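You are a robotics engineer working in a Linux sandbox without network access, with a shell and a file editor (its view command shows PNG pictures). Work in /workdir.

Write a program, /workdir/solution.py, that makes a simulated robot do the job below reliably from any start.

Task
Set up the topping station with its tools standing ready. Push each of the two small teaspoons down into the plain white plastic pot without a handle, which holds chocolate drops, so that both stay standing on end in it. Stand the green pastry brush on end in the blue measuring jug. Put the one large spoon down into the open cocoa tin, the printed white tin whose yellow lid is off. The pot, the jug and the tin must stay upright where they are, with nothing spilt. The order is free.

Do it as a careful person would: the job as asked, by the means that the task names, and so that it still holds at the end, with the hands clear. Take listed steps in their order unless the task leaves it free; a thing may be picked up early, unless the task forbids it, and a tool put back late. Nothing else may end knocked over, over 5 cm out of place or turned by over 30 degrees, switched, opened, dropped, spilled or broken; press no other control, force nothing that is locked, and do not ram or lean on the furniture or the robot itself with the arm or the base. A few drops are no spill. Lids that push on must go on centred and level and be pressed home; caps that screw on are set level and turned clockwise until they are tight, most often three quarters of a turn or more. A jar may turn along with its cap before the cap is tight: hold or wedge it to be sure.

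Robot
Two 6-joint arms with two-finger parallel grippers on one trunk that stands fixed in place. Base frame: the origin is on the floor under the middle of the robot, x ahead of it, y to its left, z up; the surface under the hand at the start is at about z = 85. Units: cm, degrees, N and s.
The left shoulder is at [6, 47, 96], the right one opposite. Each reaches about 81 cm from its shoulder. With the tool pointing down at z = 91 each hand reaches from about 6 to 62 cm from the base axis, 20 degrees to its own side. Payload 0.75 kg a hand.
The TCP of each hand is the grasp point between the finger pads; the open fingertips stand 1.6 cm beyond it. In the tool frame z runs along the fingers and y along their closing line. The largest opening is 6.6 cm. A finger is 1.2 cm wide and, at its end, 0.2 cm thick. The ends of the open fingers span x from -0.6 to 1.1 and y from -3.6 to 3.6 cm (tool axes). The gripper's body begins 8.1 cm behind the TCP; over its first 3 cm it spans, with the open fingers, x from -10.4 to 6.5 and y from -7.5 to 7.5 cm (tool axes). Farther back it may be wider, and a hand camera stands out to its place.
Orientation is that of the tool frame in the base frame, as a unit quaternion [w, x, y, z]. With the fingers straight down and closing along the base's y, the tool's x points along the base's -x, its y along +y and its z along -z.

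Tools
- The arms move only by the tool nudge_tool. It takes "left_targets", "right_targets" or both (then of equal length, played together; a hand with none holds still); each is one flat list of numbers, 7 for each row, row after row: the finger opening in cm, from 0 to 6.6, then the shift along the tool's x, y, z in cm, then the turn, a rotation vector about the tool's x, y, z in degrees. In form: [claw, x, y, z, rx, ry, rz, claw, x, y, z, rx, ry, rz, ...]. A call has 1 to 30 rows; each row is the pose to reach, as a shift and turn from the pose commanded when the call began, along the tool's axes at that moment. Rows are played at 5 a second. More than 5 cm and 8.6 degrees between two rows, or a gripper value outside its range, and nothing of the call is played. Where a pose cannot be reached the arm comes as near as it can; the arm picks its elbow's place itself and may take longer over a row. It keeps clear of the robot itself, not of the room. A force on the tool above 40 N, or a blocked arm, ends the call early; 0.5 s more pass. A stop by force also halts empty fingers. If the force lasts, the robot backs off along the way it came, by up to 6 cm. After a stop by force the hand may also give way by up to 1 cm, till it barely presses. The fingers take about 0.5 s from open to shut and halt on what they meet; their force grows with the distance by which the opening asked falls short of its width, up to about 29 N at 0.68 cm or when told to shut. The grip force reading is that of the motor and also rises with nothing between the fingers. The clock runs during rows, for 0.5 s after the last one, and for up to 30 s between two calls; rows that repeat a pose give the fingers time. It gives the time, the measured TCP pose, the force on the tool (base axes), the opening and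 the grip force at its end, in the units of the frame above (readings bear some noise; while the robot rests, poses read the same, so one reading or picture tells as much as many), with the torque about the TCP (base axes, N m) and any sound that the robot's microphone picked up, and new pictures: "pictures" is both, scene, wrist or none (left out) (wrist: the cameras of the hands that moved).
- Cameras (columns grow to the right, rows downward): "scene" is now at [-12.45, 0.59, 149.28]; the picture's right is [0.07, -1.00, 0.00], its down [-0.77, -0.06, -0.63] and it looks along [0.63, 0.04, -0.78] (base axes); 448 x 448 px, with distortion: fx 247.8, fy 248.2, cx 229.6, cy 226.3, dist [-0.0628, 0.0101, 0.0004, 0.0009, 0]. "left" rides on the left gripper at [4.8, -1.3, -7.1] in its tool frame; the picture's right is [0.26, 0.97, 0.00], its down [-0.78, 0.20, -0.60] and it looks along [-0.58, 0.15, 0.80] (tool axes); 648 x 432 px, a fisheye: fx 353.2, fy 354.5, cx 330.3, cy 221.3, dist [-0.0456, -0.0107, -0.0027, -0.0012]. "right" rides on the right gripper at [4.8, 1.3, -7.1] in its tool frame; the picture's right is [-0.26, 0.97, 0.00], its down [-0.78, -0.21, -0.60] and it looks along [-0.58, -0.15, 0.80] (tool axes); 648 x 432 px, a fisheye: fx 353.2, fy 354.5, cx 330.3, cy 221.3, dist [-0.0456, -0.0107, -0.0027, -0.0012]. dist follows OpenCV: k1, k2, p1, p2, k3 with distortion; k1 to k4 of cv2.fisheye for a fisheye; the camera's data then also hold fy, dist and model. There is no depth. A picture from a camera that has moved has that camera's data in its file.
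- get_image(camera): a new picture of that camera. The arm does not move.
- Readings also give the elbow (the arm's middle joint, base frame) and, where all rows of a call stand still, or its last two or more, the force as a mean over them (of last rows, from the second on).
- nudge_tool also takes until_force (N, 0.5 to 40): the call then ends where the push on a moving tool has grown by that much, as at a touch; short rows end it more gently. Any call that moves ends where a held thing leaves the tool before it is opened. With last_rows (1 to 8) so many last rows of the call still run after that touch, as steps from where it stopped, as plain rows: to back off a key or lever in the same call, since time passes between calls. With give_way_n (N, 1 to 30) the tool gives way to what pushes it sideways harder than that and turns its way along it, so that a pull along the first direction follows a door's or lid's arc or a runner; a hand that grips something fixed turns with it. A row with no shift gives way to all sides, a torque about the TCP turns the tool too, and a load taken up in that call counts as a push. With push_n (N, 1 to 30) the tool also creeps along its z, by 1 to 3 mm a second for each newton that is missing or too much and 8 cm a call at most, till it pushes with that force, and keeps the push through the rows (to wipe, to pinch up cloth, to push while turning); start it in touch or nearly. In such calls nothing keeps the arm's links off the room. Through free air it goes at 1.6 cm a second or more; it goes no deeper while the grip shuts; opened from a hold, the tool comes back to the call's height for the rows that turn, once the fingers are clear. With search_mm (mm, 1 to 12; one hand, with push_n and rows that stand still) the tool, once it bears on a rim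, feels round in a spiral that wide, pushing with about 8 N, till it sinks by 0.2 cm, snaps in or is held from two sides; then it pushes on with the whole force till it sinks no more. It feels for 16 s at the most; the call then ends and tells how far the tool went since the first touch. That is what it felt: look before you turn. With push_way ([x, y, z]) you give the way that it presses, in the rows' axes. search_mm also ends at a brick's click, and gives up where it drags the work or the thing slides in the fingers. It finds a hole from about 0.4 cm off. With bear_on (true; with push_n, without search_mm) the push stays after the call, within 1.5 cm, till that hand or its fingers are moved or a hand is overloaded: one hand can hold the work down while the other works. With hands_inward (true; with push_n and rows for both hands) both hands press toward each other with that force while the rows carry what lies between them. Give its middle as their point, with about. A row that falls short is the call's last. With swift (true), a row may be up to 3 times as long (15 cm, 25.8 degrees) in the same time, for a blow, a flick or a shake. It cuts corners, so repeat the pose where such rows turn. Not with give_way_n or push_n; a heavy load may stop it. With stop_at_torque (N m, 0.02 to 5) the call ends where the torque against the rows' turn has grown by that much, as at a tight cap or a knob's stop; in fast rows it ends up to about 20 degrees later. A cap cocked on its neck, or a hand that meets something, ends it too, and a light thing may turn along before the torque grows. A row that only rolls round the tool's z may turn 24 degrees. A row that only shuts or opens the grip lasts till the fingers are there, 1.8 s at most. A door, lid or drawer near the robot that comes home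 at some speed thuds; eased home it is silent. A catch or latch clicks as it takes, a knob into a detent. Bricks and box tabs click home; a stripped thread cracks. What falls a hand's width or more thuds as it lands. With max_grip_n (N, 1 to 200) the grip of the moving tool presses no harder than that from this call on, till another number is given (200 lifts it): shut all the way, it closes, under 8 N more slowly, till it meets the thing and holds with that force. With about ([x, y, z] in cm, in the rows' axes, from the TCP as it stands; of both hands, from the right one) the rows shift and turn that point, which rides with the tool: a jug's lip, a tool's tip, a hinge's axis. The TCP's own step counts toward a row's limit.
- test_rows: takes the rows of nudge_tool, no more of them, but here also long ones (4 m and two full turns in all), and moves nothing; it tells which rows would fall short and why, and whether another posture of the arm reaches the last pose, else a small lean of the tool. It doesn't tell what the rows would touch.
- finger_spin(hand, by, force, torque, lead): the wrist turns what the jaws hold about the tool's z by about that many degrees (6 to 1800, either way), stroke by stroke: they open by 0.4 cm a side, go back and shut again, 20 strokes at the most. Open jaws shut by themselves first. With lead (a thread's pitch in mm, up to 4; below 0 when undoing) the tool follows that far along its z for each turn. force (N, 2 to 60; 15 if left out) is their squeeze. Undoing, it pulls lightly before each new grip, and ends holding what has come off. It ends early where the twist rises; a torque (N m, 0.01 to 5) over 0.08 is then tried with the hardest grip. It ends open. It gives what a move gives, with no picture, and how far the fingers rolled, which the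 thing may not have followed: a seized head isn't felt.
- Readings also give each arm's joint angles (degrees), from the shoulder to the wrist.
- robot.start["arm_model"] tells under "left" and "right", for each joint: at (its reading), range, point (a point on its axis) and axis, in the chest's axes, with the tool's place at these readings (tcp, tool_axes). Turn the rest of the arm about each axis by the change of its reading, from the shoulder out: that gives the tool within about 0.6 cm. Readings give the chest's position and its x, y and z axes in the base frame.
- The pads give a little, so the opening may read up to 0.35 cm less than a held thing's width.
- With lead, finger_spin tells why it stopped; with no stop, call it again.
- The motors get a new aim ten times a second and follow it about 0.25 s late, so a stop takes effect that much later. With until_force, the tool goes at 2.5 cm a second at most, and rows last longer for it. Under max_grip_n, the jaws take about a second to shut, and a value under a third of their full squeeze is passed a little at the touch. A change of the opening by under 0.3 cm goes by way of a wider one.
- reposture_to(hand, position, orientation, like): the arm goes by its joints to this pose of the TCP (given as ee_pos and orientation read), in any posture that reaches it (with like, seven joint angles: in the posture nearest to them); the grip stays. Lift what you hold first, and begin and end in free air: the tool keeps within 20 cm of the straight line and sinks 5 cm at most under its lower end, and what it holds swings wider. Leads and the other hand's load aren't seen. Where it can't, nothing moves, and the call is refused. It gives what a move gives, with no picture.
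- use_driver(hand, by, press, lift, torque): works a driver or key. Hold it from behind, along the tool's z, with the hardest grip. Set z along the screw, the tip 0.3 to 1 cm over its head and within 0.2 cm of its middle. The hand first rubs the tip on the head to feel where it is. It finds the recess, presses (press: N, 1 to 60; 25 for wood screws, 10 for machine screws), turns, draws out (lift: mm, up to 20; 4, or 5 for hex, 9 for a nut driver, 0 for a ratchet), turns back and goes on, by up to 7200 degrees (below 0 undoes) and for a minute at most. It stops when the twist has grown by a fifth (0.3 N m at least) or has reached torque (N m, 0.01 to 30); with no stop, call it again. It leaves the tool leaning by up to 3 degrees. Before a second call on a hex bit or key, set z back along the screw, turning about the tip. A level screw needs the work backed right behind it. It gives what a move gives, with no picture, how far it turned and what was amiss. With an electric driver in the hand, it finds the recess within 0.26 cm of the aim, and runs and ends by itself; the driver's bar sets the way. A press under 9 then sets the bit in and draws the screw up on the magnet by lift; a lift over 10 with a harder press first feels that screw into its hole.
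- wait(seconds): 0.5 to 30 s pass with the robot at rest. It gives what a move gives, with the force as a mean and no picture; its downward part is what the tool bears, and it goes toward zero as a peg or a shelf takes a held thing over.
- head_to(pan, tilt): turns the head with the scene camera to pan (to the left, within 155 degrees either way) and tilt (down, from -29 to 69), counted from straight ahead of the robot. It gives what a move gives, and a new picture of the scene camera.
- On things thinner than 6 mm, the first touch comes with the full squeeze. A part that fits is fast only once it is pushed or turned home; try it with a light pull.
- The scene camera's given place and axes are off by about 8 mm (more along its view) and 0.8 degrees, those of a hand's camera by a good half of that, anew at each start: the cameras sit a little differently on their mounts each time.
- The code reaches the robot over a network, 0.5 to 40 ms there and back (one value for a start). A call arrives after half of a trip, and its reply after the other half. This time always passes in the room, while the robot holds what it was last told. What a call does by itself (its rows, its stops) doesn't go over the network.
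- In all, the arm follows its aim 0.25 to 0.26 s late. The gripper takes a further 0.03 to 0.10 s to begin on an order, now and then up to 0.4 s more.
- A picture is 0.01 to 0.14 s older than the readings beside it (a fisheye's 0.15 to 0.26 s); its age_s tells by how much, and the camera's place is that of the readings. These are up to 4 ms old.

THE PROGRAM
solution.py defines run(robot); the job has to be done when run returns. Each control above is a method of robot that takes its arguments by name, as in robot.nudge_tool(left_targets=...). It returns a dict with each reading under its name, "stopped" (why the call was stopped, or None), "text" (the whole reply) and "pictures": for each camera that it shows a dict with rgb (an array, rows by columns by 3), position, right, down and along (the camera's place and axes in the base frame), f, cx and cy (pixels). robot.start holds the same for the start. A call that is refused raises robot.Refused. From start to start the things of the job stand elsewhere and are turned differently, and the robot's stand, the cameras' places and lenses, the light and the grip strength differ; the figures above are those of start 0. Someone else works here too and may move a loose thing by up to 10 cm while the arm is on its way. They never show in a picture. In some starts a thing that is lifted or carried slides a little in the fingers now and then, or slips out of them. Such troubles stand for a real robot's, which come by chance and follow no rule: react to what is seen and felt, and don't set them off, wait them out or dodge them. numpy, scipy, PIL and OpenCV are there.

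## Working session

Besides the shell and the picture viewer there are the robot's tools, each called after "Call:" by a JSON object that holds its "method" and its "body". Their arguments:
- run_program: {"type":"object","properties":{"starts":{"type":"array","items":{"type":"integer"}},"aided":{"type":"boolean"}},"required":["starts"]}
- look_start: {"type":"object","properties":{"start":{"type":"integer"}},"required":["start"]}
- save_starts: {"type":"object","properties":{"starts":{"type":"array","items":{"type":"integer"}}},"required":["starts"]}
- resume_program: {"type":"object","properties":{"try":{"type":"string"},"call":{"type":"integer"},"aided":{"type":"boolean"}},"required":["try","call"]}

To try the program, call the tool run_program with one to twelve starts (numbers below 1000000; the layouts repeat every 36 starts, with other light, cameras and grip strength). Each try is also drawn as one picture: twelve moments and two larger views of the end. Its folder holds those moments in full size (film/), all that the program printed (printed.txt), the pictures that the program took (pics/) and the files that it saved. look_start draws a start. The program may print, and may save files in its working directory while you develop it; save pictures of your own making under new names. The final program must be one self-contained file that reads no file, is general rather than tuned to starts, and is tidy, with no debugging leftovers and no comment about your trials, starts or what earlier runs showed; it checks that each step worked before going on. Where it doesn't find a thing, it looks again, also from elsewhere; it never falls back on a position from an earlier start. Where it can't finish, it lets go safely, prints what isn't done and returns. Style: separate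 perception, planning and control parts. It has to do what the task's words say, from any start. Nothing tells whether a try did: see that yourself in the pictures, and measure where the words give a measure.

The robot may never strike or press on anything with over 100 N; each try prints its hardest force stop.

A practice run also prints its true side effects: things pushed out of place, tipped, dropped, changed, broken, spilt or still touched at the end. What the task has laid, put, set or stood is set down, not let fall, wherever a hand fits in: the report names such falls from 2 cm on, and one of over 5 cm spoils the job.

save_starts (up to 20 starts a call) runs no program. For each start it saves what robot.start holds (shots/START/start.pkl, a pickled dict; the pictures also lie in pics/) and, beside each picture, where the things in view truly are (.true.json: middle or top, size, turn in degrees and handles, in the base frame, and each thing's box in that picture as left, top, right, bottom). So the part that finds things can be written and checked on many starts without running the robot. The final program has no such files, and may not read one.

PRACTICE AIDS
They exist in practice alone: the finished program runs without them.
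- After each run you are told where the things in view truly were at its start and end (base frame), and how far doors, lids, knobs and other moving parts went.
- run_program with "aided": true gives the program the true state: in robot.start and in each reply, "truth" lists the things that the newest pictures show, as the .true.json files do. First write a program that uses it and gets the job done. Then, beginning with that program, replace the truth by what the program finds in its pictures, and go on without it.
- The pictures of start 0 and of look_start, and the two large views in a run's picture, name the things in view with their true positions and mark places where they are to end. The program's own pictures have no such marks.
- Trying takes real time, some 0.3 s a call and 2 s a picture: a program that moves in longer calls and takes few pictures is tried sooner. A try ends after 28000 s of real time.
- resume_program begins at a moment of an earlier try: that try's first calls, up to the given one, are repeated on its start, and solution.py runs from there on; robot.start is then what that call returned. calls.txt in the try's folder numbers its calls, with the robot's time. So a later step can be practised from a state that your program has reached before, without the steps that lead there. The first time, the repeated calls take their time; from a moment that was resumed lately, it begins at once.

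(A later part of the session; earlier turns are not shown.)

```bash
cd /workdir && cat src/21_plan.py src/30_control.py
```

```text
# ======================================================================================
# Planning: grasps, standing places and viewpoints
# ======================================================================================

HOVER = 5.5
LOW = 2.6
LIFT = 11.0
OVER_RIM = 4.5
RELEASE = 1.3
RELAY_COST = 4.0


def grasp_pose(kind, hold, side, tilt, roll=0):
    """The tool in the frame of a lying utensil: tilted towards its head, the open fingers down on the table.

    With side 1 the camera is on the side of the head, with -1 on that of the handle's end.
    """
    R = turn(vector(roll, 0, 0)) @ turn_y(180 - tilt) @ turn_z(90 + 90 * side)
    tips = fingertips(kind.opening) @ R.T
    return Pose(vector(hold - tips[:, 0].mean(), -tips[:, 1].mean(), -tips[:, 2].min()), R)


def end_in_view(tool):
    """How far the handle's end lies inside the hand camera's view, for a tool in a utensil's frame."""
    return 2.4 - tool.inverse().p[0]


def hold_of(grasp):
    """How far from the handle's end a grasp has the fingertips."""
    return grasp.point((np.mean(FINGERTIP_X), 0, FINGERTIP_Z))[0]


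def approach(kind, grasp, height):
    """The tool over a grasp. For one near the handle's end it is drawn back so far that its camera sees that."""
    over = grasp.shifted(UP * height)
    return over.shifted([np.clip(end_in_view(over), -5, 0) * (hold_of(grasp) < 1.2 * kind.hold), 0, 0])


def way_costs(kinematics, tools, clearances):
    """The strain of going through each row of tool poses. The clearances are shares of the comfortable ones."""
    q, ease = kinematics.solve(tools)
    costs = strain(ease.min(-1)) + strain(2 - np.abs(np.diff(q, axis=1)).max((1, 2)) / 30)
    able = np.isfinite(costs)
    if able.any():
        costs[able] += 1.5 * sum(strain(share.min(-1)) for share in clearances(q[able]))
    return costs


def lying_costs(kinematics, room, kind, grasp, poses):
    """The strain of taking up, or laying down, a utensil that lies in each of the poses."""
    def clearances(q):
        return [(room.clearance(*body_balls(kinematics, q, finger_balls(kind.opening)), 0) - 0.3) / 3.7]

    way = [approach(kind, grasp, HOVER), approach(kind, grasp, LOW), grasp,
           grasp.shifted(UP * HOVER), grasp.shifted(UP * LIFT)]
    return way_costs(kinematics, poses[:, None] @ Pose(np.array([one.p for one in way]), grasp.R), clearances)


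def standing_poses(kind, vessel):
    """Poses of a utensil with its tip on the vessel's floor, and the ways in which they lean.

    It stands off the middle and leans outwards, so that it comes to rest on the nearest rim, nearly upright.
    """
    facing, side, lean = grid(np.arange(0, 360, 8), np.arange(0, 360, 30), kind.leans).T
    out = heading(facing + side)
    chord = angle_between(kind.spine(kind.length) - kind.spine(0), (1, 0, 0))
    R = turn(np.cross(UP, out) * lean[:, None]) @ turn_z(facing) @ turn_y(90 + chord)
    aside = kind.aside * (1 - 0.2 * np.abs(np.sin(np.radians(side))))
    tips = vessel.foot + out * aside[:, None] + UP * vessel.kind.floor
    return Pose(tips - rotated(R, kind.spine(kind.length)), R), out


def entry_shift(vessel, tip):
    """From where a tip stands in a vessel to where it waits before it goes in: over the mouth, near its middle."""
    return (vessel.foot - tip) * [0.7, 0.7, 0] + UP * (vessel.kind.height + OVER_RIM)


def plan_stand(kinematics, room, load, vessel, eye, near=None):
    """The best pose in the vessel for a held utensil, and its cost.

    It should rather lean away from the hand, and the first teaspoon to one side, out of the second one's way.
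    The brush should lean over its broad side, since on a corner it may topple any way.
    The hand should not hide it from the eye, and should rather stay near the given pose.
    """
    kind = load.kind
    poses, out = standing_poses(kind, vessel)
    tools = poses @ load.pose.inverse()
    best = 80 if kind is TEASPOON and not vessel.holds else 0
    costs = ((np.abs(wrapped(bearing(out) - bearing(tools.R[..., 2]))) - best) / (70 if best else 200)) ** 2
    costs += 5 * (kind is BRUSH) * np.sum(out * poses.R[:, :, 1], -1) ** 2
    if near is not None:
        costs += (norm(rotvec_of(near.R.T @ tools.R)) / 10) ** 2
    standing = [other.shifted(vessel.foot) for other in vessel.holds]
    for other in standing:
        apart = norm(poses.points(kind.spine(np.array([2, kind.head])))[..., None, :2] - other.spine()[:, :2])
        costs += strain((apart.min((1, 2)) - 1.8) / 2.0)
    handles = [(*point[:2], 0.9, point[2] - 1, point[2] + 0.5) for other in standing for point in other.spine()]
    narrows, around = np.reshape([*vessel_columns(vessel)[1:], *handles], (-1, 5)), room.without(vessel)
    fingers = finger_balls(2 * kind.half_width(kind.hold) + RELEASE)

    def clearances(q):
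        centres, radii = body_balls(kinematics, q, fingers)
        walls, others = wall_gaps(vessel, centres) - radii, column_gaps(narrows, centres) - radii
        return [(walls[..., :len(fingers)].min(-1) + 1.0) / 1.4, (walls[..., len(fingers):].min(-1) - 0.2) / 1.8,
                (others.min(-1) + 0.2) / 1.8, (around.clearance(centres, radii, TABLE + 1) - 0.8) / 3.2]

    shifts = entry_shift(vessel, poses.point(kind.spine(kind.length)))
    costs += way_costs(kinematics, tools[:, None].shifted(shifts[:, None] * np.linspace(0, 1, 4)[:, None]), clearances)
    entries = tools.shifted(shifts)
    gaps = sight_gaps(*body_balls(kinematics, kinematics.solve(entries)[0], fingers), eye, entries.points(load.front()))
    costs += 1.5 * (1 - np.clip(gaps / 3, 0, 1)).mean(-1)
    return poses[np.argmin(costs)], costs.min()


def plan_showing(kinematics, room, load, entry, views, tried):
    """A tool pose at or near the entry in which all views see the held utensil's head, unlike the tried poses."""
    kind, ahead = load.kind, unit(entry.R[:, 2] * [1, 1, 0])
    axes = np.array([ahead, np.cross(UP, ahead), UP])
    rows = grid((0, -4, -8), (0, -4, 4), (0, 3, 7), (0, 10, 20, 30, 40), (0, -12, 12, -24, 24))
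    R = turn_z(rows[:, 4]) @ turn(rows[:, 3:4] * axes[1]) @ entry.R
    tools = Pose(entry.point(load.tip) + rows[:, :3] @ axes - rotated(R, load.tip), R)
    q, ease = kinematics.solve(tools)
    fingers = finger_balls(2 * kind.half_width(kind.hold))
    clearance = room.clearance(*body_balls(kinematics, q, np.concatenate([fingers, utensil_balls(kind, load.pose)])))
    costs = strain(ease + 0.2) + 3 * np.maximum(min(clearance[0], 3) - clearance, 0)
    costs += norm((q - q[0]) * [2, 1, 1, 0.7, 1, 0.7]) / 25 + norm(rows[:, :3]) / 10
    points = tools.points(load.front())
    for view in views:
        gaps = sight_gaps(*body_balls(kinematics, q, fingers), view.pose.p, points)
        free = cv2.erode(view.free, np.ones((15, 15)))[view.pixels(points)]
        costs += 8 * (1 - np.clip(gaps / 4, 0, 1) * free).mean(-1)
    for pose in tried:
        costs += 6 * np.maximum(1 - norm(points - pose.points(load.front())).mean(-1) / 6, 0)
    return tools[np.argmin(costs)]


@dataclass
class Plan:
    """Which hand takes a utensil and how. With 'relay' it first lays it down there, to take it anew."""
    cost: float
    hand: str
    grasp: Pose
    relay: Pose = None

    def likeness(self, other):
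        return (self.hand == other.hand) / (1 + norm(rotvec_of(self.grasp.R.T @ other.grasp.R)) / 20)


def relay_grasps(kind):
    """Grasps that will do for moving a utensil on the table, with their costs."""
    usual, far = np.minimum(kind.hold * np.array([1.6, 2.4]), 0.55 * kind.length)
    holds = [(kind.hold, 0), (usual, 0), (far, 0)] + [(far, roll) for roll in kind.rolls]
    for side, tilt, (hold, roll) in itertools.product((1, -1), steps(36, 12), holds):
        yield grasp_pose(kind, hold, side, tilt, roll), abs(hold - usual) / 8 + abs(roll) / 8


def plan_pick(arms, rooms, utensil, vessel, eye, bare_poses, failed):
    """The easiest way to get a lying utensil into its vessel, or None. It shuns plans like the failed ones."""
    kind = utensil.kind
    ways = []
    for hand, side, tilt in itertools.product(HANDS, (1, -1), kind.tilts):
        grasp = grasp_pose(kind, kind.hold, side, tilt)
        ways.append((hand, grasp, plan_stand(arms[hand], rooms[hand], Utensil(kind, grasp.inverse()), vessel, eye)[1]))

    def lying(hand, grasp, poses):
        return lying_costs(arms[hand], rooms[hand], kind, grasp, poses) + angle_between(grasp.R[:, 2], -UP) / 100

    def rank(plan):
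        return plan.cost + sum(3 * plan.likeness(other) for other in failed)

    plans = [Plan(lying(hand, grasp, utensil.pose[None])[0] + stand, hand, grasp) for hand, grasp, stand in ways]
    if min(map(rank, plans)) > RELAY_COST + min(stand for _, _, stand in ways) and len(bare_poses.p):
        onward = np.min([lying(hand, grasp, bare_poses) + stand for hand, grasp, stand in ways if stand < np.inf]
                        or [np.inf], 0)
        onward += RELAY_COST + norm(bare_poses.p - utensil.pose.p) / 100
        picks = [Plan(lying(hand, grasp, utensil.pose[None])[0] + cost, hand, grasp)
                 for hand, (grasp, cost) in itertools.product(HANDS, relay_grasps(kind))]
        for pick in sorted(picks, key=rank)[:10]:
            total = pick.cost + lying(pick.hand, pick.grasp, bare_poses) + onward
            plans.append(replace(pick, cost=total.min(), relay=bare_poses[np.argmin(total)]))
    best = min(plans, key=rank)
    return best if np.isfinite(best.cost) else None


def plan_view(kinematics, room, sight, points, distances, elevations, liking):
    """Joint angles from which a hand's camera sees the points well, or None.

    'sight' is a view of that camera in the tool's frame; 'liking' adds costs for angles and camera places.
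    """
    aim = unit(vector(np.mean(FINGERTIP_X) + 1.0, 0, FINGERTIP_Z) - sight.pose.p)
    across = unit(np.cross(aim, (1, 0, 0)))
    rows = grid(np.arange(0, 360, 15), elevations, np.arange(0, 360, 20), distances)
    rays = turn_z(rows[:, 0]) @ turn_y(90 + rows[:, 1]) @ turn_z(rows[:, 2])
    R = rays @ np.array([np.cross(across, aim), across, aim])
    eyes = (points.min(0) + points.max(0)) / 2 - rays[..., 2] * rows[:, 3:]
    tools = Pose(eyes - R @ sight.pose.p, R)
    q, ease = kinematics.solve(tools)
    shown = cv2.erode(sight.free, np.ones((41, 41)))[sight.pixels(tools.inverse().points(points))].mean(-1)
    costs = strain(ease) + 10 * (1 - shown) + liking(q, eyes) + rows[:, 3] / 10
    few = np.argsort(costs)[:1500]
    lines = points + (eyes[few, None, None] - points) * np.linspace(0.1, 0.9, 12)[:, None, None]
    screens = room.without(room.watched).columns if room.watched else room.columns
    hidden = (np.minimum(column_gaps(screens, lines), ball_gaps(room.other_arm, lines)) < 0.5).any(1).mean(-1)
    clearance = room.clearance(*body_balls(kinematics, q[few], finger_balls(FULL_OPENING)))
    costs = costs[few] + 10 * hidden + strain((clearance - 2) / 4)
    return q[few[np.argmin(costs)]] if np.isfinite(costs.min()) else None


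# ======================================================================================
# Control: moving the soft arms
# ======================================================================================

class Trouble(Exception):
    """A step did not work; the job looks anew and tries again."""


class Moved(Trouble):
    """A vessel no longer stands where the step was planned for."""


class Link:
    """The robot with its newest readings."""

    def __init__(self, robot):
        self.robot = robot
        self.readings = dict(robot.start)

    def call(self, name, **arguments):
        try:
            reply = getattr(self.robot, name)(**arguments)
        except self.robot.Refused as refusal:
            raise Trouble(f"{name} was refused: {refusal}") from refusal
        self.readings.update(reply)
        return reply

    def picture(self, camera):
        return self.call("get_image", camera=camera)["pictures"][camera]


def subdivided(kinematics, knots, step, swing):
    """Joint knots with more between them, so that the tool goes at most 'step' cm and 'swing' degrees."""
    path = [knots[0]]
    for a, b in zip(knots, knots[1:]):
        t = np.linspace(0, 1, 9)[:, None]
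        tools = kinematics.tool(a + (b - a) * t)
        turned = norm(rotvec_of(transposed(tools.R[:-1]) @ tools.R[1:]))
        need = 8 * max(norm(np.diff(tools.p, axis=0)).max() / step, turned.max() / swing, np.abs(b - a).max() / 90)
        path += list(a + (b - a) * np.linspace(0, 1, int(need) + 2)[1:, None])


class Arm:
    """One arm. Each joint trails its command by its friction, which the commands make up for."""

    def __init__(self, link, hand):
        self.link, self.hand = link, hand
        self.kinematics = Kinematics(link.readings["arm_model"][hand], np.array(link.readings["chest position"]))
        self.ways = np.zeros(6)
        self.command = self.q - self.trail(self.q, self.ways)
        self.claw = FULL_OPENING
        self.load = None        # the held utensil, in the tool frame
        self.width = 0.0        # how wide its handle read when it lay so
        self.grasp = None       # how it was taken from the table
        self.mount_errors = []
        self.sight = self.set_right(View(link.readings["pictures"][hand]))
        self.sight.pose = self.tool.inverse() @ self.sight.pose

    @property
    def q(self):
        return self.kinematics.angles(self.link.readings[self.hand + "_joint angles"])

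    @property
    def tool(self):
        return self.kinematics.tool(self.q)

    @property
    def opening(self):
        return self.link.readings[self.hand + "_opening"]

    @property
    def force(self):
        return np.array(self.link.readings[self.hand + "_force"])

    def carried(self):
        """Balls that cover the fingers and what they hold, in the tool frame."""
        fingers = finger_balls(self.opening)
        return np.concatenate([fingers, utensil_balls(self.load.kind, self.load.pose)]) if self.load else fingers

    def balls(self):
        return body_balls(self.kinematics, self.q, self.carried())

    def trail(self, q, ways):
        """The reading less the command, for joints that last moved in the given ways (1 or -1)."""
        elbow, wrist, tool = self.kinematics.links(q)
        out = heading(q[0])
        load = (elbow - self.kinematics.shoulder + 0.5 * (wrist - elbow) + 0.15 * (tool.p - wrist)) @ out / 30
        middle = np.array([0, 0.2 + 1.0 * load, 0.43, 0, 0.1, 0])
        friction = np.array([0.14, 0.45 + 0.6 * abs(load), 0.33, 0.16, 0.2, 0.25])
        return middle - friction * ways

    def follow(self, knots, step=3.5, learn=True, start=None):
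        """Moves through joint knots. With 'start', goes on from that aim, as when pressing on something."""
        before = self.q
        path = subdivided(self.kinematics, [before if start is None else start, *knots], step, 2.1 * step)
        commands, reached = [self.command], path[0].copy()
        moved = np.zeros(6)
        for i, q in enumerate(path[1:], 1):
            ahead = path[min(i + 1, len(path) - 1)] - reached
            ways = np.where(np.abs(ahead) > 0.15, np.sign(ahead), self.ways)
            if (ways != self.ways).any():
                commands.append(reached - self.trail(reached, ways))
            aim = np.where(ways * (q - reached) > 0, q, reached)
            moved = np.where(ways != self.ways, 0, moved) + np.abs(aim - reached)
            self.ways, reached = ways, aim
            commands.append(reached - self.trail(reached, ways))
        commands = np.clip(commands, self.kinematics.limits[0] + 0.5, self.kinematics.limits[1] - 0.5)
        self.play([*subdivided(self.kinematics, commands, 4.7, 8.2)[1:], commands[-1]])
        if learn:
            miss = self.q - self.command - self.trail(self.q, self.ways)
            self.command = self.command + np.where(moved > 0.25, 0.8, 0.4) * miss

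    def play(self, commands, **options):
        """Plays joint commands as rows of the tool."""
        for i in range(0, len(commands), 30):
            chunk = np.array(commands[i:i + 30])
            relative = self.kinematics.tool(self.command).inverse() @ self.kinematics.tool(chunk)
            rows = np.c_[np.full(len(chunk), self.claw), relative.p, rotvec_of(relative.R)]
            reply = self.link.call("nudge_tool", **{self.hand + "_targets": rows.ravel().tolist()}, **options)
            self.command = chunk[-1]
            if reply["stopped"] or np.abs(self.q - self.command).max() > 12:
                self.ways, self.command = np.zeros(6), self.q
                raise Trouble(f"the {self.hand} arm was stopped: {reply['stopped']}")

    def grip(self, claw, **options):
        self.claw = claw
        self.play([self.command] * 2, **options)

    def let_go(self):
        self.grip(min(self.opening + RELEASE, FULL_OPENING))
        self.load = None

    def holds_something(self):
        return self.load is not None and self.opening > 0.04

    def check_load(self):
        if not self.holds_something():
            raise Trouble(f"the {self.load.kind.name} is not in the hand")

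    def note_load(self, load):
        self.load, self.width = load, self.opening

    def load_guesses(self):
        """How the utensil may lie in the fingers by now.

        A tapering handle that reads a little thinner or wider has slid. One that reads thin has rolled on its edge.
        """
        load, kind = self.load, self.load.kind
        if kind is BRUSH:
            return [load]
        if self.opening < 0.85 * kind.half_width(kind.hold):
            return [load.rolled(angle) for angle in ((0, 180) if abs(load.pose.R[1, 2]) > 0.7 else (90, -90))]
        taper = kind.half_width(kind.hold - 1) - kind.half_width(kind.hold + 1)
        slid = (self.opening - self.width) / taper
        return [load.shifted(load.pose.R[:, 0] * slid) if abs(slid) < 3 else load]

    def fingertip_height(self):
        return self.tool.point(fingertips(self.opening))[:, 2].min()

    def line(self, start, goal):
        """Joint knots along a straight line of the tool."""
        swing = rotvec_of(start.R.T @ goal.R)
        t = np.linspace(0, 1, int(norm(goal.p - start.p) / 1.5 + norm(swing) / 4) + 2)[1:, None]
        knots, ease = self.kinematics.solve(Pose(start.p + (goal.p - start.p) * t, start.R @ turn(swing * t)))
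        if ease.min() < -0.15 or np.abs(np.diff(np.vstack([self.q, knots]), axis=0)).max() > 60:
            raise Trouble(f"the {self.hand} hand cannot go straight there")
        return knots

    def slide_to(self, goal, step=1.5, within=0.25):
        """Goes straight to a pose through free air and corrects until it is there."""
        for _ in range(3):
            self.follow(self.line(self.tool, goal), step)
            if norm(self.tool.p - goal.p) < within:
                return
        if norm(self.tool.p - goal.p) > 1.5:
            raise Trouble(f"the {self.hand} hand was held up on its way")

    def rise(self, height):
        """Goes straight up by that height, or by as much of it as the arm reaches."""
        heights = np.linspace(0, height, 12)
        reached = np.minimum.accumulate(self.kinematics.solve(self.tool.shifted(np.outer(heights, UP)))[1]) > -0.15
        if reached[1]:
            self.slide_to(self.tool.shifted(UP * heights[reached][-1]), within=1.0)

    def press(self, way, most, lag=0.45, step=0.3, keep=0.2):
        """Creeps along a way until the hand falls behind by 'lag' cm or stalls with force; eases that to 'keep' cm.

        Tells whether it met something.
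        """
        origin = self.tool
        aim, q = origin, self.q
        depths = np.linspace(0, most, int(np.ceil(most / step)) + 1)
        commands, reached = [self.command], 0.0
        for depth in depths[1:]:
            goal = origin.shifted(way * depth)
            knots = self.line(aim, goal)
            self.follow(knots, 1.0, learn=False, start=q)
            aim, q = goal, knots[-1]
            commands.append(self.command)
            before, reached = reached, (self.tool.p - origin.p) @ way
            if depth - reached > lag or (reached - before < 0.3 * step and -self.force @ way > 16):
                eased = min(reached + keep, depth - step)
                self.play([[np.interp(eased, depths[:len(commands)], joint) for joint in np.transpose(commands)]])
                return True
        return False

    def unload(self):
        """Lifts the hand just so far that it no longer presses down."""
        origin = self.tool
        for height in np.arange(0.25, 1.1, 0.15):
            self.follow(self.line(self.tool, origin.shifted(UP * height)), learn=False)
            if self.tool.p[2] > origin.p[2] + 0.1:
                return

    def view(self):
        return self.set_right(View(self.link.picture(self.hand)))

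    def set_right(self, view):
        """Corrects the place of the hand's camera by the fingers in its picture, and masks them."""
        tool = self.tool
        if self.opening > FULL_OPENING - 0.1 and len(self.mount_errors) < 5:
            error = camera_mount_error(view, tool)
            self.mount_errors += [] if error is None else [error]
        if self.mount_errors:
            view.pose = view.pose.shifted(tool.R @ np.median(self.mount_errors, 0))
        for side in (-1, 1):
            view.hide(tool.point(finger_body(side, self.opening)), 5 if self.mount_errors else 20)
        return view
```

```bash
cd /workdir && cat src/40_job.py
```

```text
# ======================================================================================
# Control: the two arms at the table
# ======================================================================================

PARKED = np.array([0, -45, 105, 0, 110, 0.0])
HEAD_TILT = 44
WHOLE_TABLE = table_area((15, 70), (-62, 62), 0.5)


class Station:
    """The robot at the table: moves the arms past the things and keeps track of these."""

    def __init__(self, robot):
        self.link = Link(robot)
        self.arms = {hand: Arm(self.link, hand) for hand in HANDS}
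        self.table = Table()
        self.scene = None       # the scene camera's view with both arms parked

    def other(self, arm):
        return next(other for other in self.arms.values() if other is not arm)

    def room(self, arm):
        return Room(self.table.columns(), self.other(arm).balls())

    def travel(self, arm, goal):
        """Takes an arm to joint angles, around whatever is in the way."""
        path = plan_path(arm.kinematics, self.room(arm), arm.carried(), arm.q, goal)
        if path is None:
            raise Trouble(f"the {arm.hand} arm finds no free way")
        arm.follow(path, 2.5 if arm.load else 3.5)

    def travel_to(self, arm, pose):
        q, ease = arm.kinematics.solve(pose)
        if ease < -0.1:
            raise Trouble(f"the {arm.hand} hand does not reach there")
        self.travel(arm, q)

    def park(self, arm):
        if np.abs(arm.q - PARKED).max() > 8:
            self.travel(arm, PARKED)
        if arm.claw < FULL_OPENING and not arm.load:
            arm.grip(FULL_OPENING)

    def park_both(self):
        first, second = sorted(self.arms.values(), key=lambda arm: -arm.tool.p[2])
        try:
            self.park(first)
        finally:
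            self.park(second)
        self.park(first)

    def scene_view(self):
        """A picture of the scene camera with the arms masked."""
        view = View(self.link.picture("scene"), 2)
        view.pose = view.pose.shifted(self.table.shift)
        for arm in self.arms.values():
            view.hide_balls(*body_balls(arm.kinematics, arm.q, finger_balls(arm.opening)), 1.5)
        return view

    def view_of(self, arm, points, distances, elevations, liking, room=None):
        """Takes a hand's camera to where it sees the points, and gives its view."""
        q = plan_view(arm.kinematics, room or self.room(arm), arm.sight, points, distances, elevations, liking)
        if q is None:
            raise Trouble(f"the {arm.hand} hand finds no place to look from")
        self.travel(arm, q)
        view = arm.view()
        view.hide_balls(*self.other(arm).balls(), 1.0)
        return view

    def survey(self):
        """Parks the arms and finds the vessels and the lying utensils with the scene camera."""
        self.park_both()
        self.scene = self.scene_view()
        for arm in self.arms.values():
            self.scene.hide_balls(*arm.balls(), 1.5)
        if self.table.edge is None:
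            self.table.edge = find_front_edge(self.scene)
        self.table.note_vessels(self.scene)
        self.table.note_clutter(self.scene)
        self.table.lying = self.table.utensils_in(self.scene, UTENSILS, WHOLE_TABLE)

    def other_views(self):
        """Views from elsewhere: with the head turned, then with the hands over the table."""
        for pan in (25, -25, 0):
            self.link.call("head_to", pan=pan, tilt=HEAD_TILT)
            yield self.scene_view()
        for x, y in itertools.product((36, 58), (10, -12, 32, -36)):
            arm = self.arms["left" if y > 0 else "right"]
            self.park(self.other(arm))
            yield self.view_of(arm, area_around((x, y), 9, 9), (34, 42), (45, 60, 75), lambda q, eyes: 0)

    def search(self, kind):
        """Looks from elsewhere until a utensil of that kind and its vessel are found."""
        for view in self.other_views():
            if kind.vessel not in self.table.vessels:
                self.table.note_vessels(view)
            for one in self.table.utensils_in(view, [kind], WHOLE_TABLE):
                if not any(overlap(one, known) and known.kind is one.kind for known in self.table.lying):
                    self.table.lying.append(one)
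            if self.table.waiting(kind):
                break
        self.link.call("head_to", pan=0, tilt=HEAD_TILT)
        self.park_both()


# ======================================================================================
# Control: taking utensils up and laying them down
# ======================================================================================

def inspect(station, arm, utensil, grasp):
    """The nearest utensil of its kind that a hand's camera finds around the place of a lying one, or None."""
    over = arm.kinematics.solve(utensil.pose @ approach(utensil.kind, grasp, HOVER))[0]
    view = station.view_of(arm, utensil.spine(), (27, 33), (55, 70, 85),
                           lambda q, eyes: norm((q - over) * [2, 1, 1, 0.7, 1, 0.5]) / 25)
    found = station.table.utensils_in(view, [utensil.kind], area_around(utensil.middle, 16, 0.4))
    return min((one for one in found if one.kind is utensil.kind and one.score > 0.25),
               key=lambda one: norm(one.middle - utensil.middle), default=None)


def find_handle(arm, utensil, hold, reach):
    """Where a lying utensil is, by a look from close above it."""
    lengthwise = reach * (end_in_view(utensil.pose.inverse() @ arm.tool) > -1.2)
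    seen = refit_close(arm.view(), utensil, hold, reach, lengthwise)
    if seen.score < 0.18:
        raise Trouble(f"the {utensil.kind.name} is no longer under the hand")
    return seen


def straddle(station, arm, utensil, grasp):
    """Sets the fingertips on the table on both sides of a handle. Gives the utensil as it is found there."""
    kind, hold = utensil.kind, hold_of(grasp)
    station.travel_to(arm, utensil.pose @ approach(kind, grasp, HOVER))
    utensil = find_handle(arm, utensil, hold, 3.6)
    arm.slide_to(utensil.pose @ approach(kind, grasp, LOW))
    arm.grip(kind.opening)
    utensil = find_handle(arm, utensil, hold, 2.0)
    room = kind.opening / 2 - kind.half_width(hold) - 0.55
    for height, patience in ((1.6, 1), (1.2, 1), (1.2, 2)):
        arm.slide_to((utensil.pose @ grasp).shifted(UP * height))
        if not arm.press(-UP, 4.5, keep=0.2 - 0.45 * kind.thickness):
            raise Trouble("the fingers do not find the table")
        touched = utensil.shifted(UP * np.clip(arm.fingertip_height() - utensil.pose.p[2], -2, 0.8))
        utensil = find_handle(arm, touched, hold, 1.6)
        miss = (utensil.pose.inverse() @ arm.tool).p - grasp.p
        if abs(miss[0]) < 0.18 * hold * patience and abs(miss[1]) < min(room, 0.7) and miss[2] < 0.2:
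            return utensil
        arm.rise(1.4)
    raise Trouble(f"the fingers do not get around the {kind.name}")


def take(station, arm, utensil, grasp):
    """Takes a lying utensil up. Tells where its middle was found."""
    utensil = straddle(station, arm, utensil, grasp)
    along = (utensil.pose.inverse() @ arm.tool).p[0] - grasp.p[0]
    arm.grip(0, max_grip_n=utensil.kind.squeeze)
    if arm.opening > utensil.kind.opening - 1.8:    # the fingertips bind on the table
        arm.unload()
        arm.grip(0)
    arm.grasp = grasp.shifted([along, 0, 0])
    arm.note_load(Utensil(utensil.kind, arm.grasp.inverse()))
    for height in (2, LIFT - 2):
        arm.check_load()
        arm.rise(height)
    arm.check_load()
    arm.note_load(arm.load_guesses()[0])
    return utensil.middle


def lay(station, arm, pose, hang=0.0):
    """Lays the held utensil on the table. It may hang lower by 'hang' cm than it did when it was taken."""
    tool = (pose @ arm.grasp).shifted(UP * hang)
    station.travel_to(arm, tool.shifted(UP * HOVER))
    arm.slide_to(tool.shifted(UP * 2.0))
    arm.press(-UP, 4.5 + hang, lag=0.45 + hang / 25, step=0.3 + hang / 25)
    arm.let_go()
    arm.rise(LIFT)


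def put_back(station, arm):
    """Lays the held utensil on the nearest bare place, as flat as the way it lies in the fingers allows."""
    kind, hold, way = arm.load.kind, hold_of(arm.grasp), arm.load.pose.R[:, 0]
    arm.grasp = grasp_pose(kind, hold, np.copysign(1, way[0]), min(90 - angle_between(way, (0, 0, 1)), 36))
    poses = station.table.bare_poses(kind)
    costs = lying_costs(arm.kinematics, station.room(arm), kind, arm.grasp, poses) + norm(poses.p - arm.tool.p) / 30
    if not np.isfinite(costs).any():
        raise Trouble(f"there is no place to lay the {kind.name}")
    lay(station, arm, poses[np.argmin(costs)], kind.length - hold - 3)


# ======================================================================================
# Control: standing a utensil in its vessel
# ======================================================================================

class Insertion:
    """One hand stands its utensil in the vessel.

    The other hand's camera watches it from the side, and the scene camera gives its distance from that.
    """

    def __init__(self, station, arm):
        self.station, self.arm, self.watcher = station, arm, station.other(arm)
        self.kind = arm.load.kind
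        self.vessel = station.table.vessels[self.kind.vessel]
        self.error = np.zeros(3)    # where the cameras see the hand, less where it is read
        self.bottom = None          # the tool's pose with the utensil on the vessel's floor
        self.entry = None           # and with its tip over the mouth
        self.before = None          # the watching hand's view before the utensil came
        self.sureness = 0.0         # how well the vessel showed in it
        self.eyes = []              # the places from which it has watched
        self.shown = []             # the poses in which the utensil was held before the cameras

    def carry_out(self):
        waiting = self.arm.q
        self.aim()
        for _ in range(3):
            self.set_watch()
            if self.show() and self.put_in():
                self.leave()
                return
            self.station.travel(self.arm, waiting)
        self.arm.load = self.arm.load.swung(30)
        raise Trouble("it is not seen in the hand")

    def room(self):
        return Room(self.station.table.columns(-self.error), self.watcher.balls())

    def aim(self):
        """Plans the way into the vessel for the utensil as it is now believed to be held."""
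        arm, vessel = self.arm, self.vessel.shifted(-self.error)
        pose, cost = plan_stand(arm.kinematics, self.room(), arm.load, vessel, self.station.scene.pose.p, self.entry)
        if not np.isfinite(cost):
            raise Trouble(f"the {self.kind.name} cannot be stood up as it is held")
        self.bottom = pose @ arm.load.pose.inverse()
        self.entry = self.bottom.shifted(entry_shift(vessel, self.bottom.point(arm.load.tip)))

    def set_watch(self):
        """Brings the other hand's camera to where it sees the vessel and, from the side, the coming utensil."""
        arm, station, entry = self.arm, self.station, self.entry
        coming = Utensil(self.kind, entry @ arm.load.pose)
        arrived = arm.kinematics.solve(entry)[0]
        centres, radii = body_balls(arm.kinematics, np.linspace(arm.q, arrived, 3), finger_balls(1.0))
        room = Room(station.table.columns(), (np.concatenate(centres), np.tile(radii, 3)), self.vessel)

        def liking(q, eyes):
            crossing = 90 - np.abs(90 - angle_between(coming.tip - eyes, coming.tip - station.scene.pose.p))
            sideways = unit((coming.tip - eyes) * [1, 1, 0]) @ entry.R[:, 1]
            again = sum(np.maximum(1 - angle_between(coming.tip - eyes, coming.tip - eye) / 25, 0) for eye in self.eyes)
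            return 2 * strain((crossing - 15) / 50) + 2.5 * (1 - sideways ** 2) + 6 * again

        points = np.concatenate([vessel_body(self.vessel)[1::4], [self.vessel.foot] * 3, coming.spine()[2:]])
        self.before = station.view_of(self.watcher, points, (36, 43, 51, 60), (12, 24, 36, 48), liking, room)
        self.before.hide_balls(*arm.balls(), 1.0)
        self.eyes.append(self.before.pose.p)
        self.sureness = align_view(self.before, self.vessel, 7)
        if self.sureness < 0.25:
            raise Moved(f"the {self.vessel.kind.name} is not seen from the side")

    def watch(self):
        view = self.watcher.view()
        view.pose = self.before.pose
        return steady(view, self.before, self.vessel.mouth)

    def measure(self):
        """Measures how the utensil lies in the fingers and where these truly are, and aims anew.

        Tells how many cameras saw it: none, the watching one, or both.
        """
        arm, station = self.arm, self.station
        arm.check_load()
        close, scene = self.watch(), steady(station.scene_view(), station.scene, self.vessel.mouth)
        if station.table.any_vessel_moved(scene) or vessel_sureness(close, self.vessel) < 0.55 * self.sureness:
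            raise Moved("a vessel was moved")
        hand = arm.tool.shifted(self.error)
        for swing in (0, 55):
            guesses = [Utensil(self.kind, hand @ load.swung(swing).pose) for load in arm.load_guesses()]
            sides = [fit_side(close, self.before, guess, hand.R[:, 1]) for guess in guesses]
            fits = [(side, fit_distance(scene, station.scene, side, close.pose.p))
                    for side in sides if side.score >= SURE_HELD]
            if fits:
                break
        else:
            return 0
        seen, ranged = max(fits, key=lambda fit: fit[0].score + fit[1].score)
        cameras, seen = (2, ranged) if ranged.score >= SURE_HELD else (1, seen)
        self.error = self.error + seen.at(self.kind.hold) - guesses[0].at(self.kind.hold)
        arm.note_load(Utensil(self.kind, arm.tool.shifted(self.error).inverse() @ seen.pose))
        self.aim()
        return cameras

    def show(self):
        """Holds the utensil near the vessel so that both cameras see it. Tells whether they did."""
        arm, scene = self.arm, self.station.scene.copy()
        scene.hide_balls(*self.watcher.balls(), 1.5)
        for _ in range(3):
            self.shown.append(plan_showing(arm.kinematics, self.room(), arm.load, self.entry,
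                                           (scene, self.before), self.shown))
            self.station.travel_to(arm, self.shown[-1])
            if self.measure() == 2:
                return True
        return False

    def put_in(self):
        """Brings the tip over the mouth, then down. Tells whether the utensil is in; if not, it was lost from view."""
        arm = self.arm
        try:
            for _ in range(5):
                miss = norm(arm.tool.point(arm.load.tip) - self.entry.point(arm.load.tip))
                swing = norm(rotvec_of(arm.tool.R.T @ self.entry.R))
                arm.slide_to(self.entry)
                if miss < 1.2 and swing < 8:
                    self.lower()
                    return True
                if not self.measure():
                    return False
            raise Trouble(f"the {self.kind.name} does not get over the {self.vessel.kind.name}")
        except Trouble:
            if arm.holds_something():
                raise
            return True     # it left the fingers over the mouth or inside, and may well stand there

    def lower(self):
        """Takes the utensil in and pushes it down to the vessel's floor. If it sticks, takes it out again."""
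        arm = self.arm
        if not arm.press(-UP, OVER_RIM + 2, lag=1.2, step=1.0):
            arm.slide_to(self.bottom.shifted(UP * 2.4), step=0.8)
            arm.press(-UP, 7.0, lag=self.kind.push, step=0.38 * self.kind.push)
            if arm.tool.p[2] < self.bottom.p[2] + 2:
                arm.unload()
                return
        arm.slide_to(self.entry, step=0.8)
        raise Trouble("it does not go in")

    def leave(self):
        """Lets go, lifts the hand away and notes how well the utensil is then seen standing."""
        arm, table = self.arm, self.station.table
        placed = Utensil(self.kind, arm.tool.shifted(self.error) @ arm.load.pose)
        arm.let_go()
        noted = placed.shifted(-self.vessel.foot)
        table.vessels[self.vessel.kind].holds += (noted,)
        arm.rise(LIFT)
        view = self.watch()
        view.hide_balls(*arm.balls(), 1.0)
        noted.score = fit_standing(view, self.before, self.vessel, placed).score
        table.correct(table.shift - self.error, 4)


# ======================================================================================
# The job
# ======================================================================================

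class Job:
    """Works through the utensils one at a time, and looks at the table anew before each and after any trouble."""
    ROUNDS = 30
    MOST_SETBACKS = 12

    def __init__(self, robot):
        self.station = Station(robot)
        self.table = self.station.table
        self.failed = {kind: [] for kind in UTENSILS}       # the plans that did not work
        self.setbacks = dict.fromkeys(UTENSILS, 0)

    def carry_out(self):
        station, table = self.station, self.table
        station.link.call("head_to", pan=0, tilt=HEAD_TILT)
        kind = UTENSILS[0]
        for _ in range(self.ROUNDS):
            try:
                self.clear_hands()
                station.survey()
                table.recheck()
                hopeful = [kind for kind in UTENSILS
                           if table.missing(kind) and self.setbacks[kind] < self.MOST_SETBACKS]
                if not hopeful:
                    break
                kind = min(hopeful, key=self.urgency)
                self.advance(kind)
            except Trouble as trouble:
                print(f"{kind.name}: {trouble}")
                self.setbacks[kind] += 1
        self.finish()

    def urgency(self, kind):
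        """What keeps failing waits for the others; what would get harder to reach goes first."""
        return self.setbacks[kind] // 2, not any(map(self.table.hemmed_in, self.table.waiting(kind)))

    def plan(self, utensil):
        station, table, kind = self.station, self.table, utensil.kind
        arms = {hand: arm.kinematics for hand, arm in station.arms.items()}
        rooms = {hand: Room(table.columns(), body_balls(station.other(arm).kinematics, PARKED, FINGER_BALLS))
                 for hand, arm in station.arms.items()}
        plan = plan_pick(arms, rooms, utensil, table.vessels[kind.vessel], station.scene.pose.p,
                         table.bare_poses(kind), self.failed[kind])
        if plan is None:
            table.futile.append(utensil)
            raise Trouble("no hand gets at it")
        return plan

    def choose(self, kind):
        """The utensil of that kind to take next. It is struck from the table's list."""
        table = self.table
        if not table.waiting(kind):
            self.station.search(kind)
        if not table.waiting(kind):
            table.futile = []
            self.setbacks[kind] += 2
            raise Trouble("it or its vessel is not found")
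        utensil = max(table.waiting(kind), key=table.hemmed_in)
        table.lying = [one for one in table.lying if not overlap(one, utensil)]
        return utensil

    def pick(self, utensil):
        """Looks at a utensil with the hand that is to take it, and takes it. Gives the plan that was followed."""
        station, table = self.station, self.table
        listed = utensil.middle - table.shift

        def learn(middle, weight):
            if norm(middle - table.shift - listed) < 4.5:
                table.correct(middle - listed, weight)

        plan = self.plan(utensil)
        for _ in range(3):
            arm = station.arms[plan.hand]
            station.park(station.other(arm))
            seen = inspect(station, arm, utensil, plan.grasp)
            still = seen and norm(seen.middle - utensil.middle) < 5 and abs(wrapped(seen.yaw - utensil.yaw)) < 10
            if still:
                learn(seen.middle, 1)
            else:
                table.futile.append(utensil)
            if not seen:
                raise Trouble("it is not where it seemed to be")
            utensil, plan = seen, self.plan(seen)
            if still and plan.hand == arm.hand:
                break
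        self.failed[utensil.kind].append(plan)
        arm = station.arms[plan.hand]
        station.park(station.other(arm))
        learn(take(station, arm, utensil, plan.grasp), 3)
        return plan

    def advance(self, kind):
        """Gets one utensil into its vessel, or to a place from where that can be done."""
        station = self.station
        plan = self.pick(self.choose(kind))
        arm = station.arms[plan.hand]
        if plan.relay:
            lay(station, arm, plan.relay)
            self.failed[kind] = []
            return
        for _ in range(3):
            try:
                Insertion(station, arm).carry_out()
                self.failed[kind] = []
                return
            except Moved:
                arm.rise(4)
                station.survey()
        raise Trouble("the vessels do not stand still")

    def clear_hands(self):
        """Lifts the hands away from the things, and lays down what they hold."""
        for arm in sorted(self.station.arms.values(), key=lambda arm: arm.load is not None):
            if arm.holds_something():
                arm.rise(max(TABLE + 19 - arm.tool.point(arm.load.tip)[2], 1))
                put_back(self.station, arm)
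            elif arm.claw == 0:
                arm.let_go()
            if arm.tool.p[2] < TABLE + 17:
                arm.rise(TABLE + 19 - arm.tool.p[2])
            self.station.park(arm)

    def finish(self):
        for _ in range(3):
            try:
                self.clear_hands()
                break
            except Trouble as trouble:
                print(f"clearing the hands: {trouble}")
        table = self.table
        notes = [f"Not done: a {kind.name} is not in the {kind.vessel.name}."
                 for kind in UTENSILS for _ in range(table.missing(kind))]
        notes += [f"Not confirmed: a {kind.name} was let go in the {kind.vessel.name}, but not seen standing."
                  for kind in UTENSILS for _ in table.unconfirmed(kind)]
        print("\n".join(notes) or "The topping station is set up.")


def run(robot):
    Job(robot).carry_out()
```

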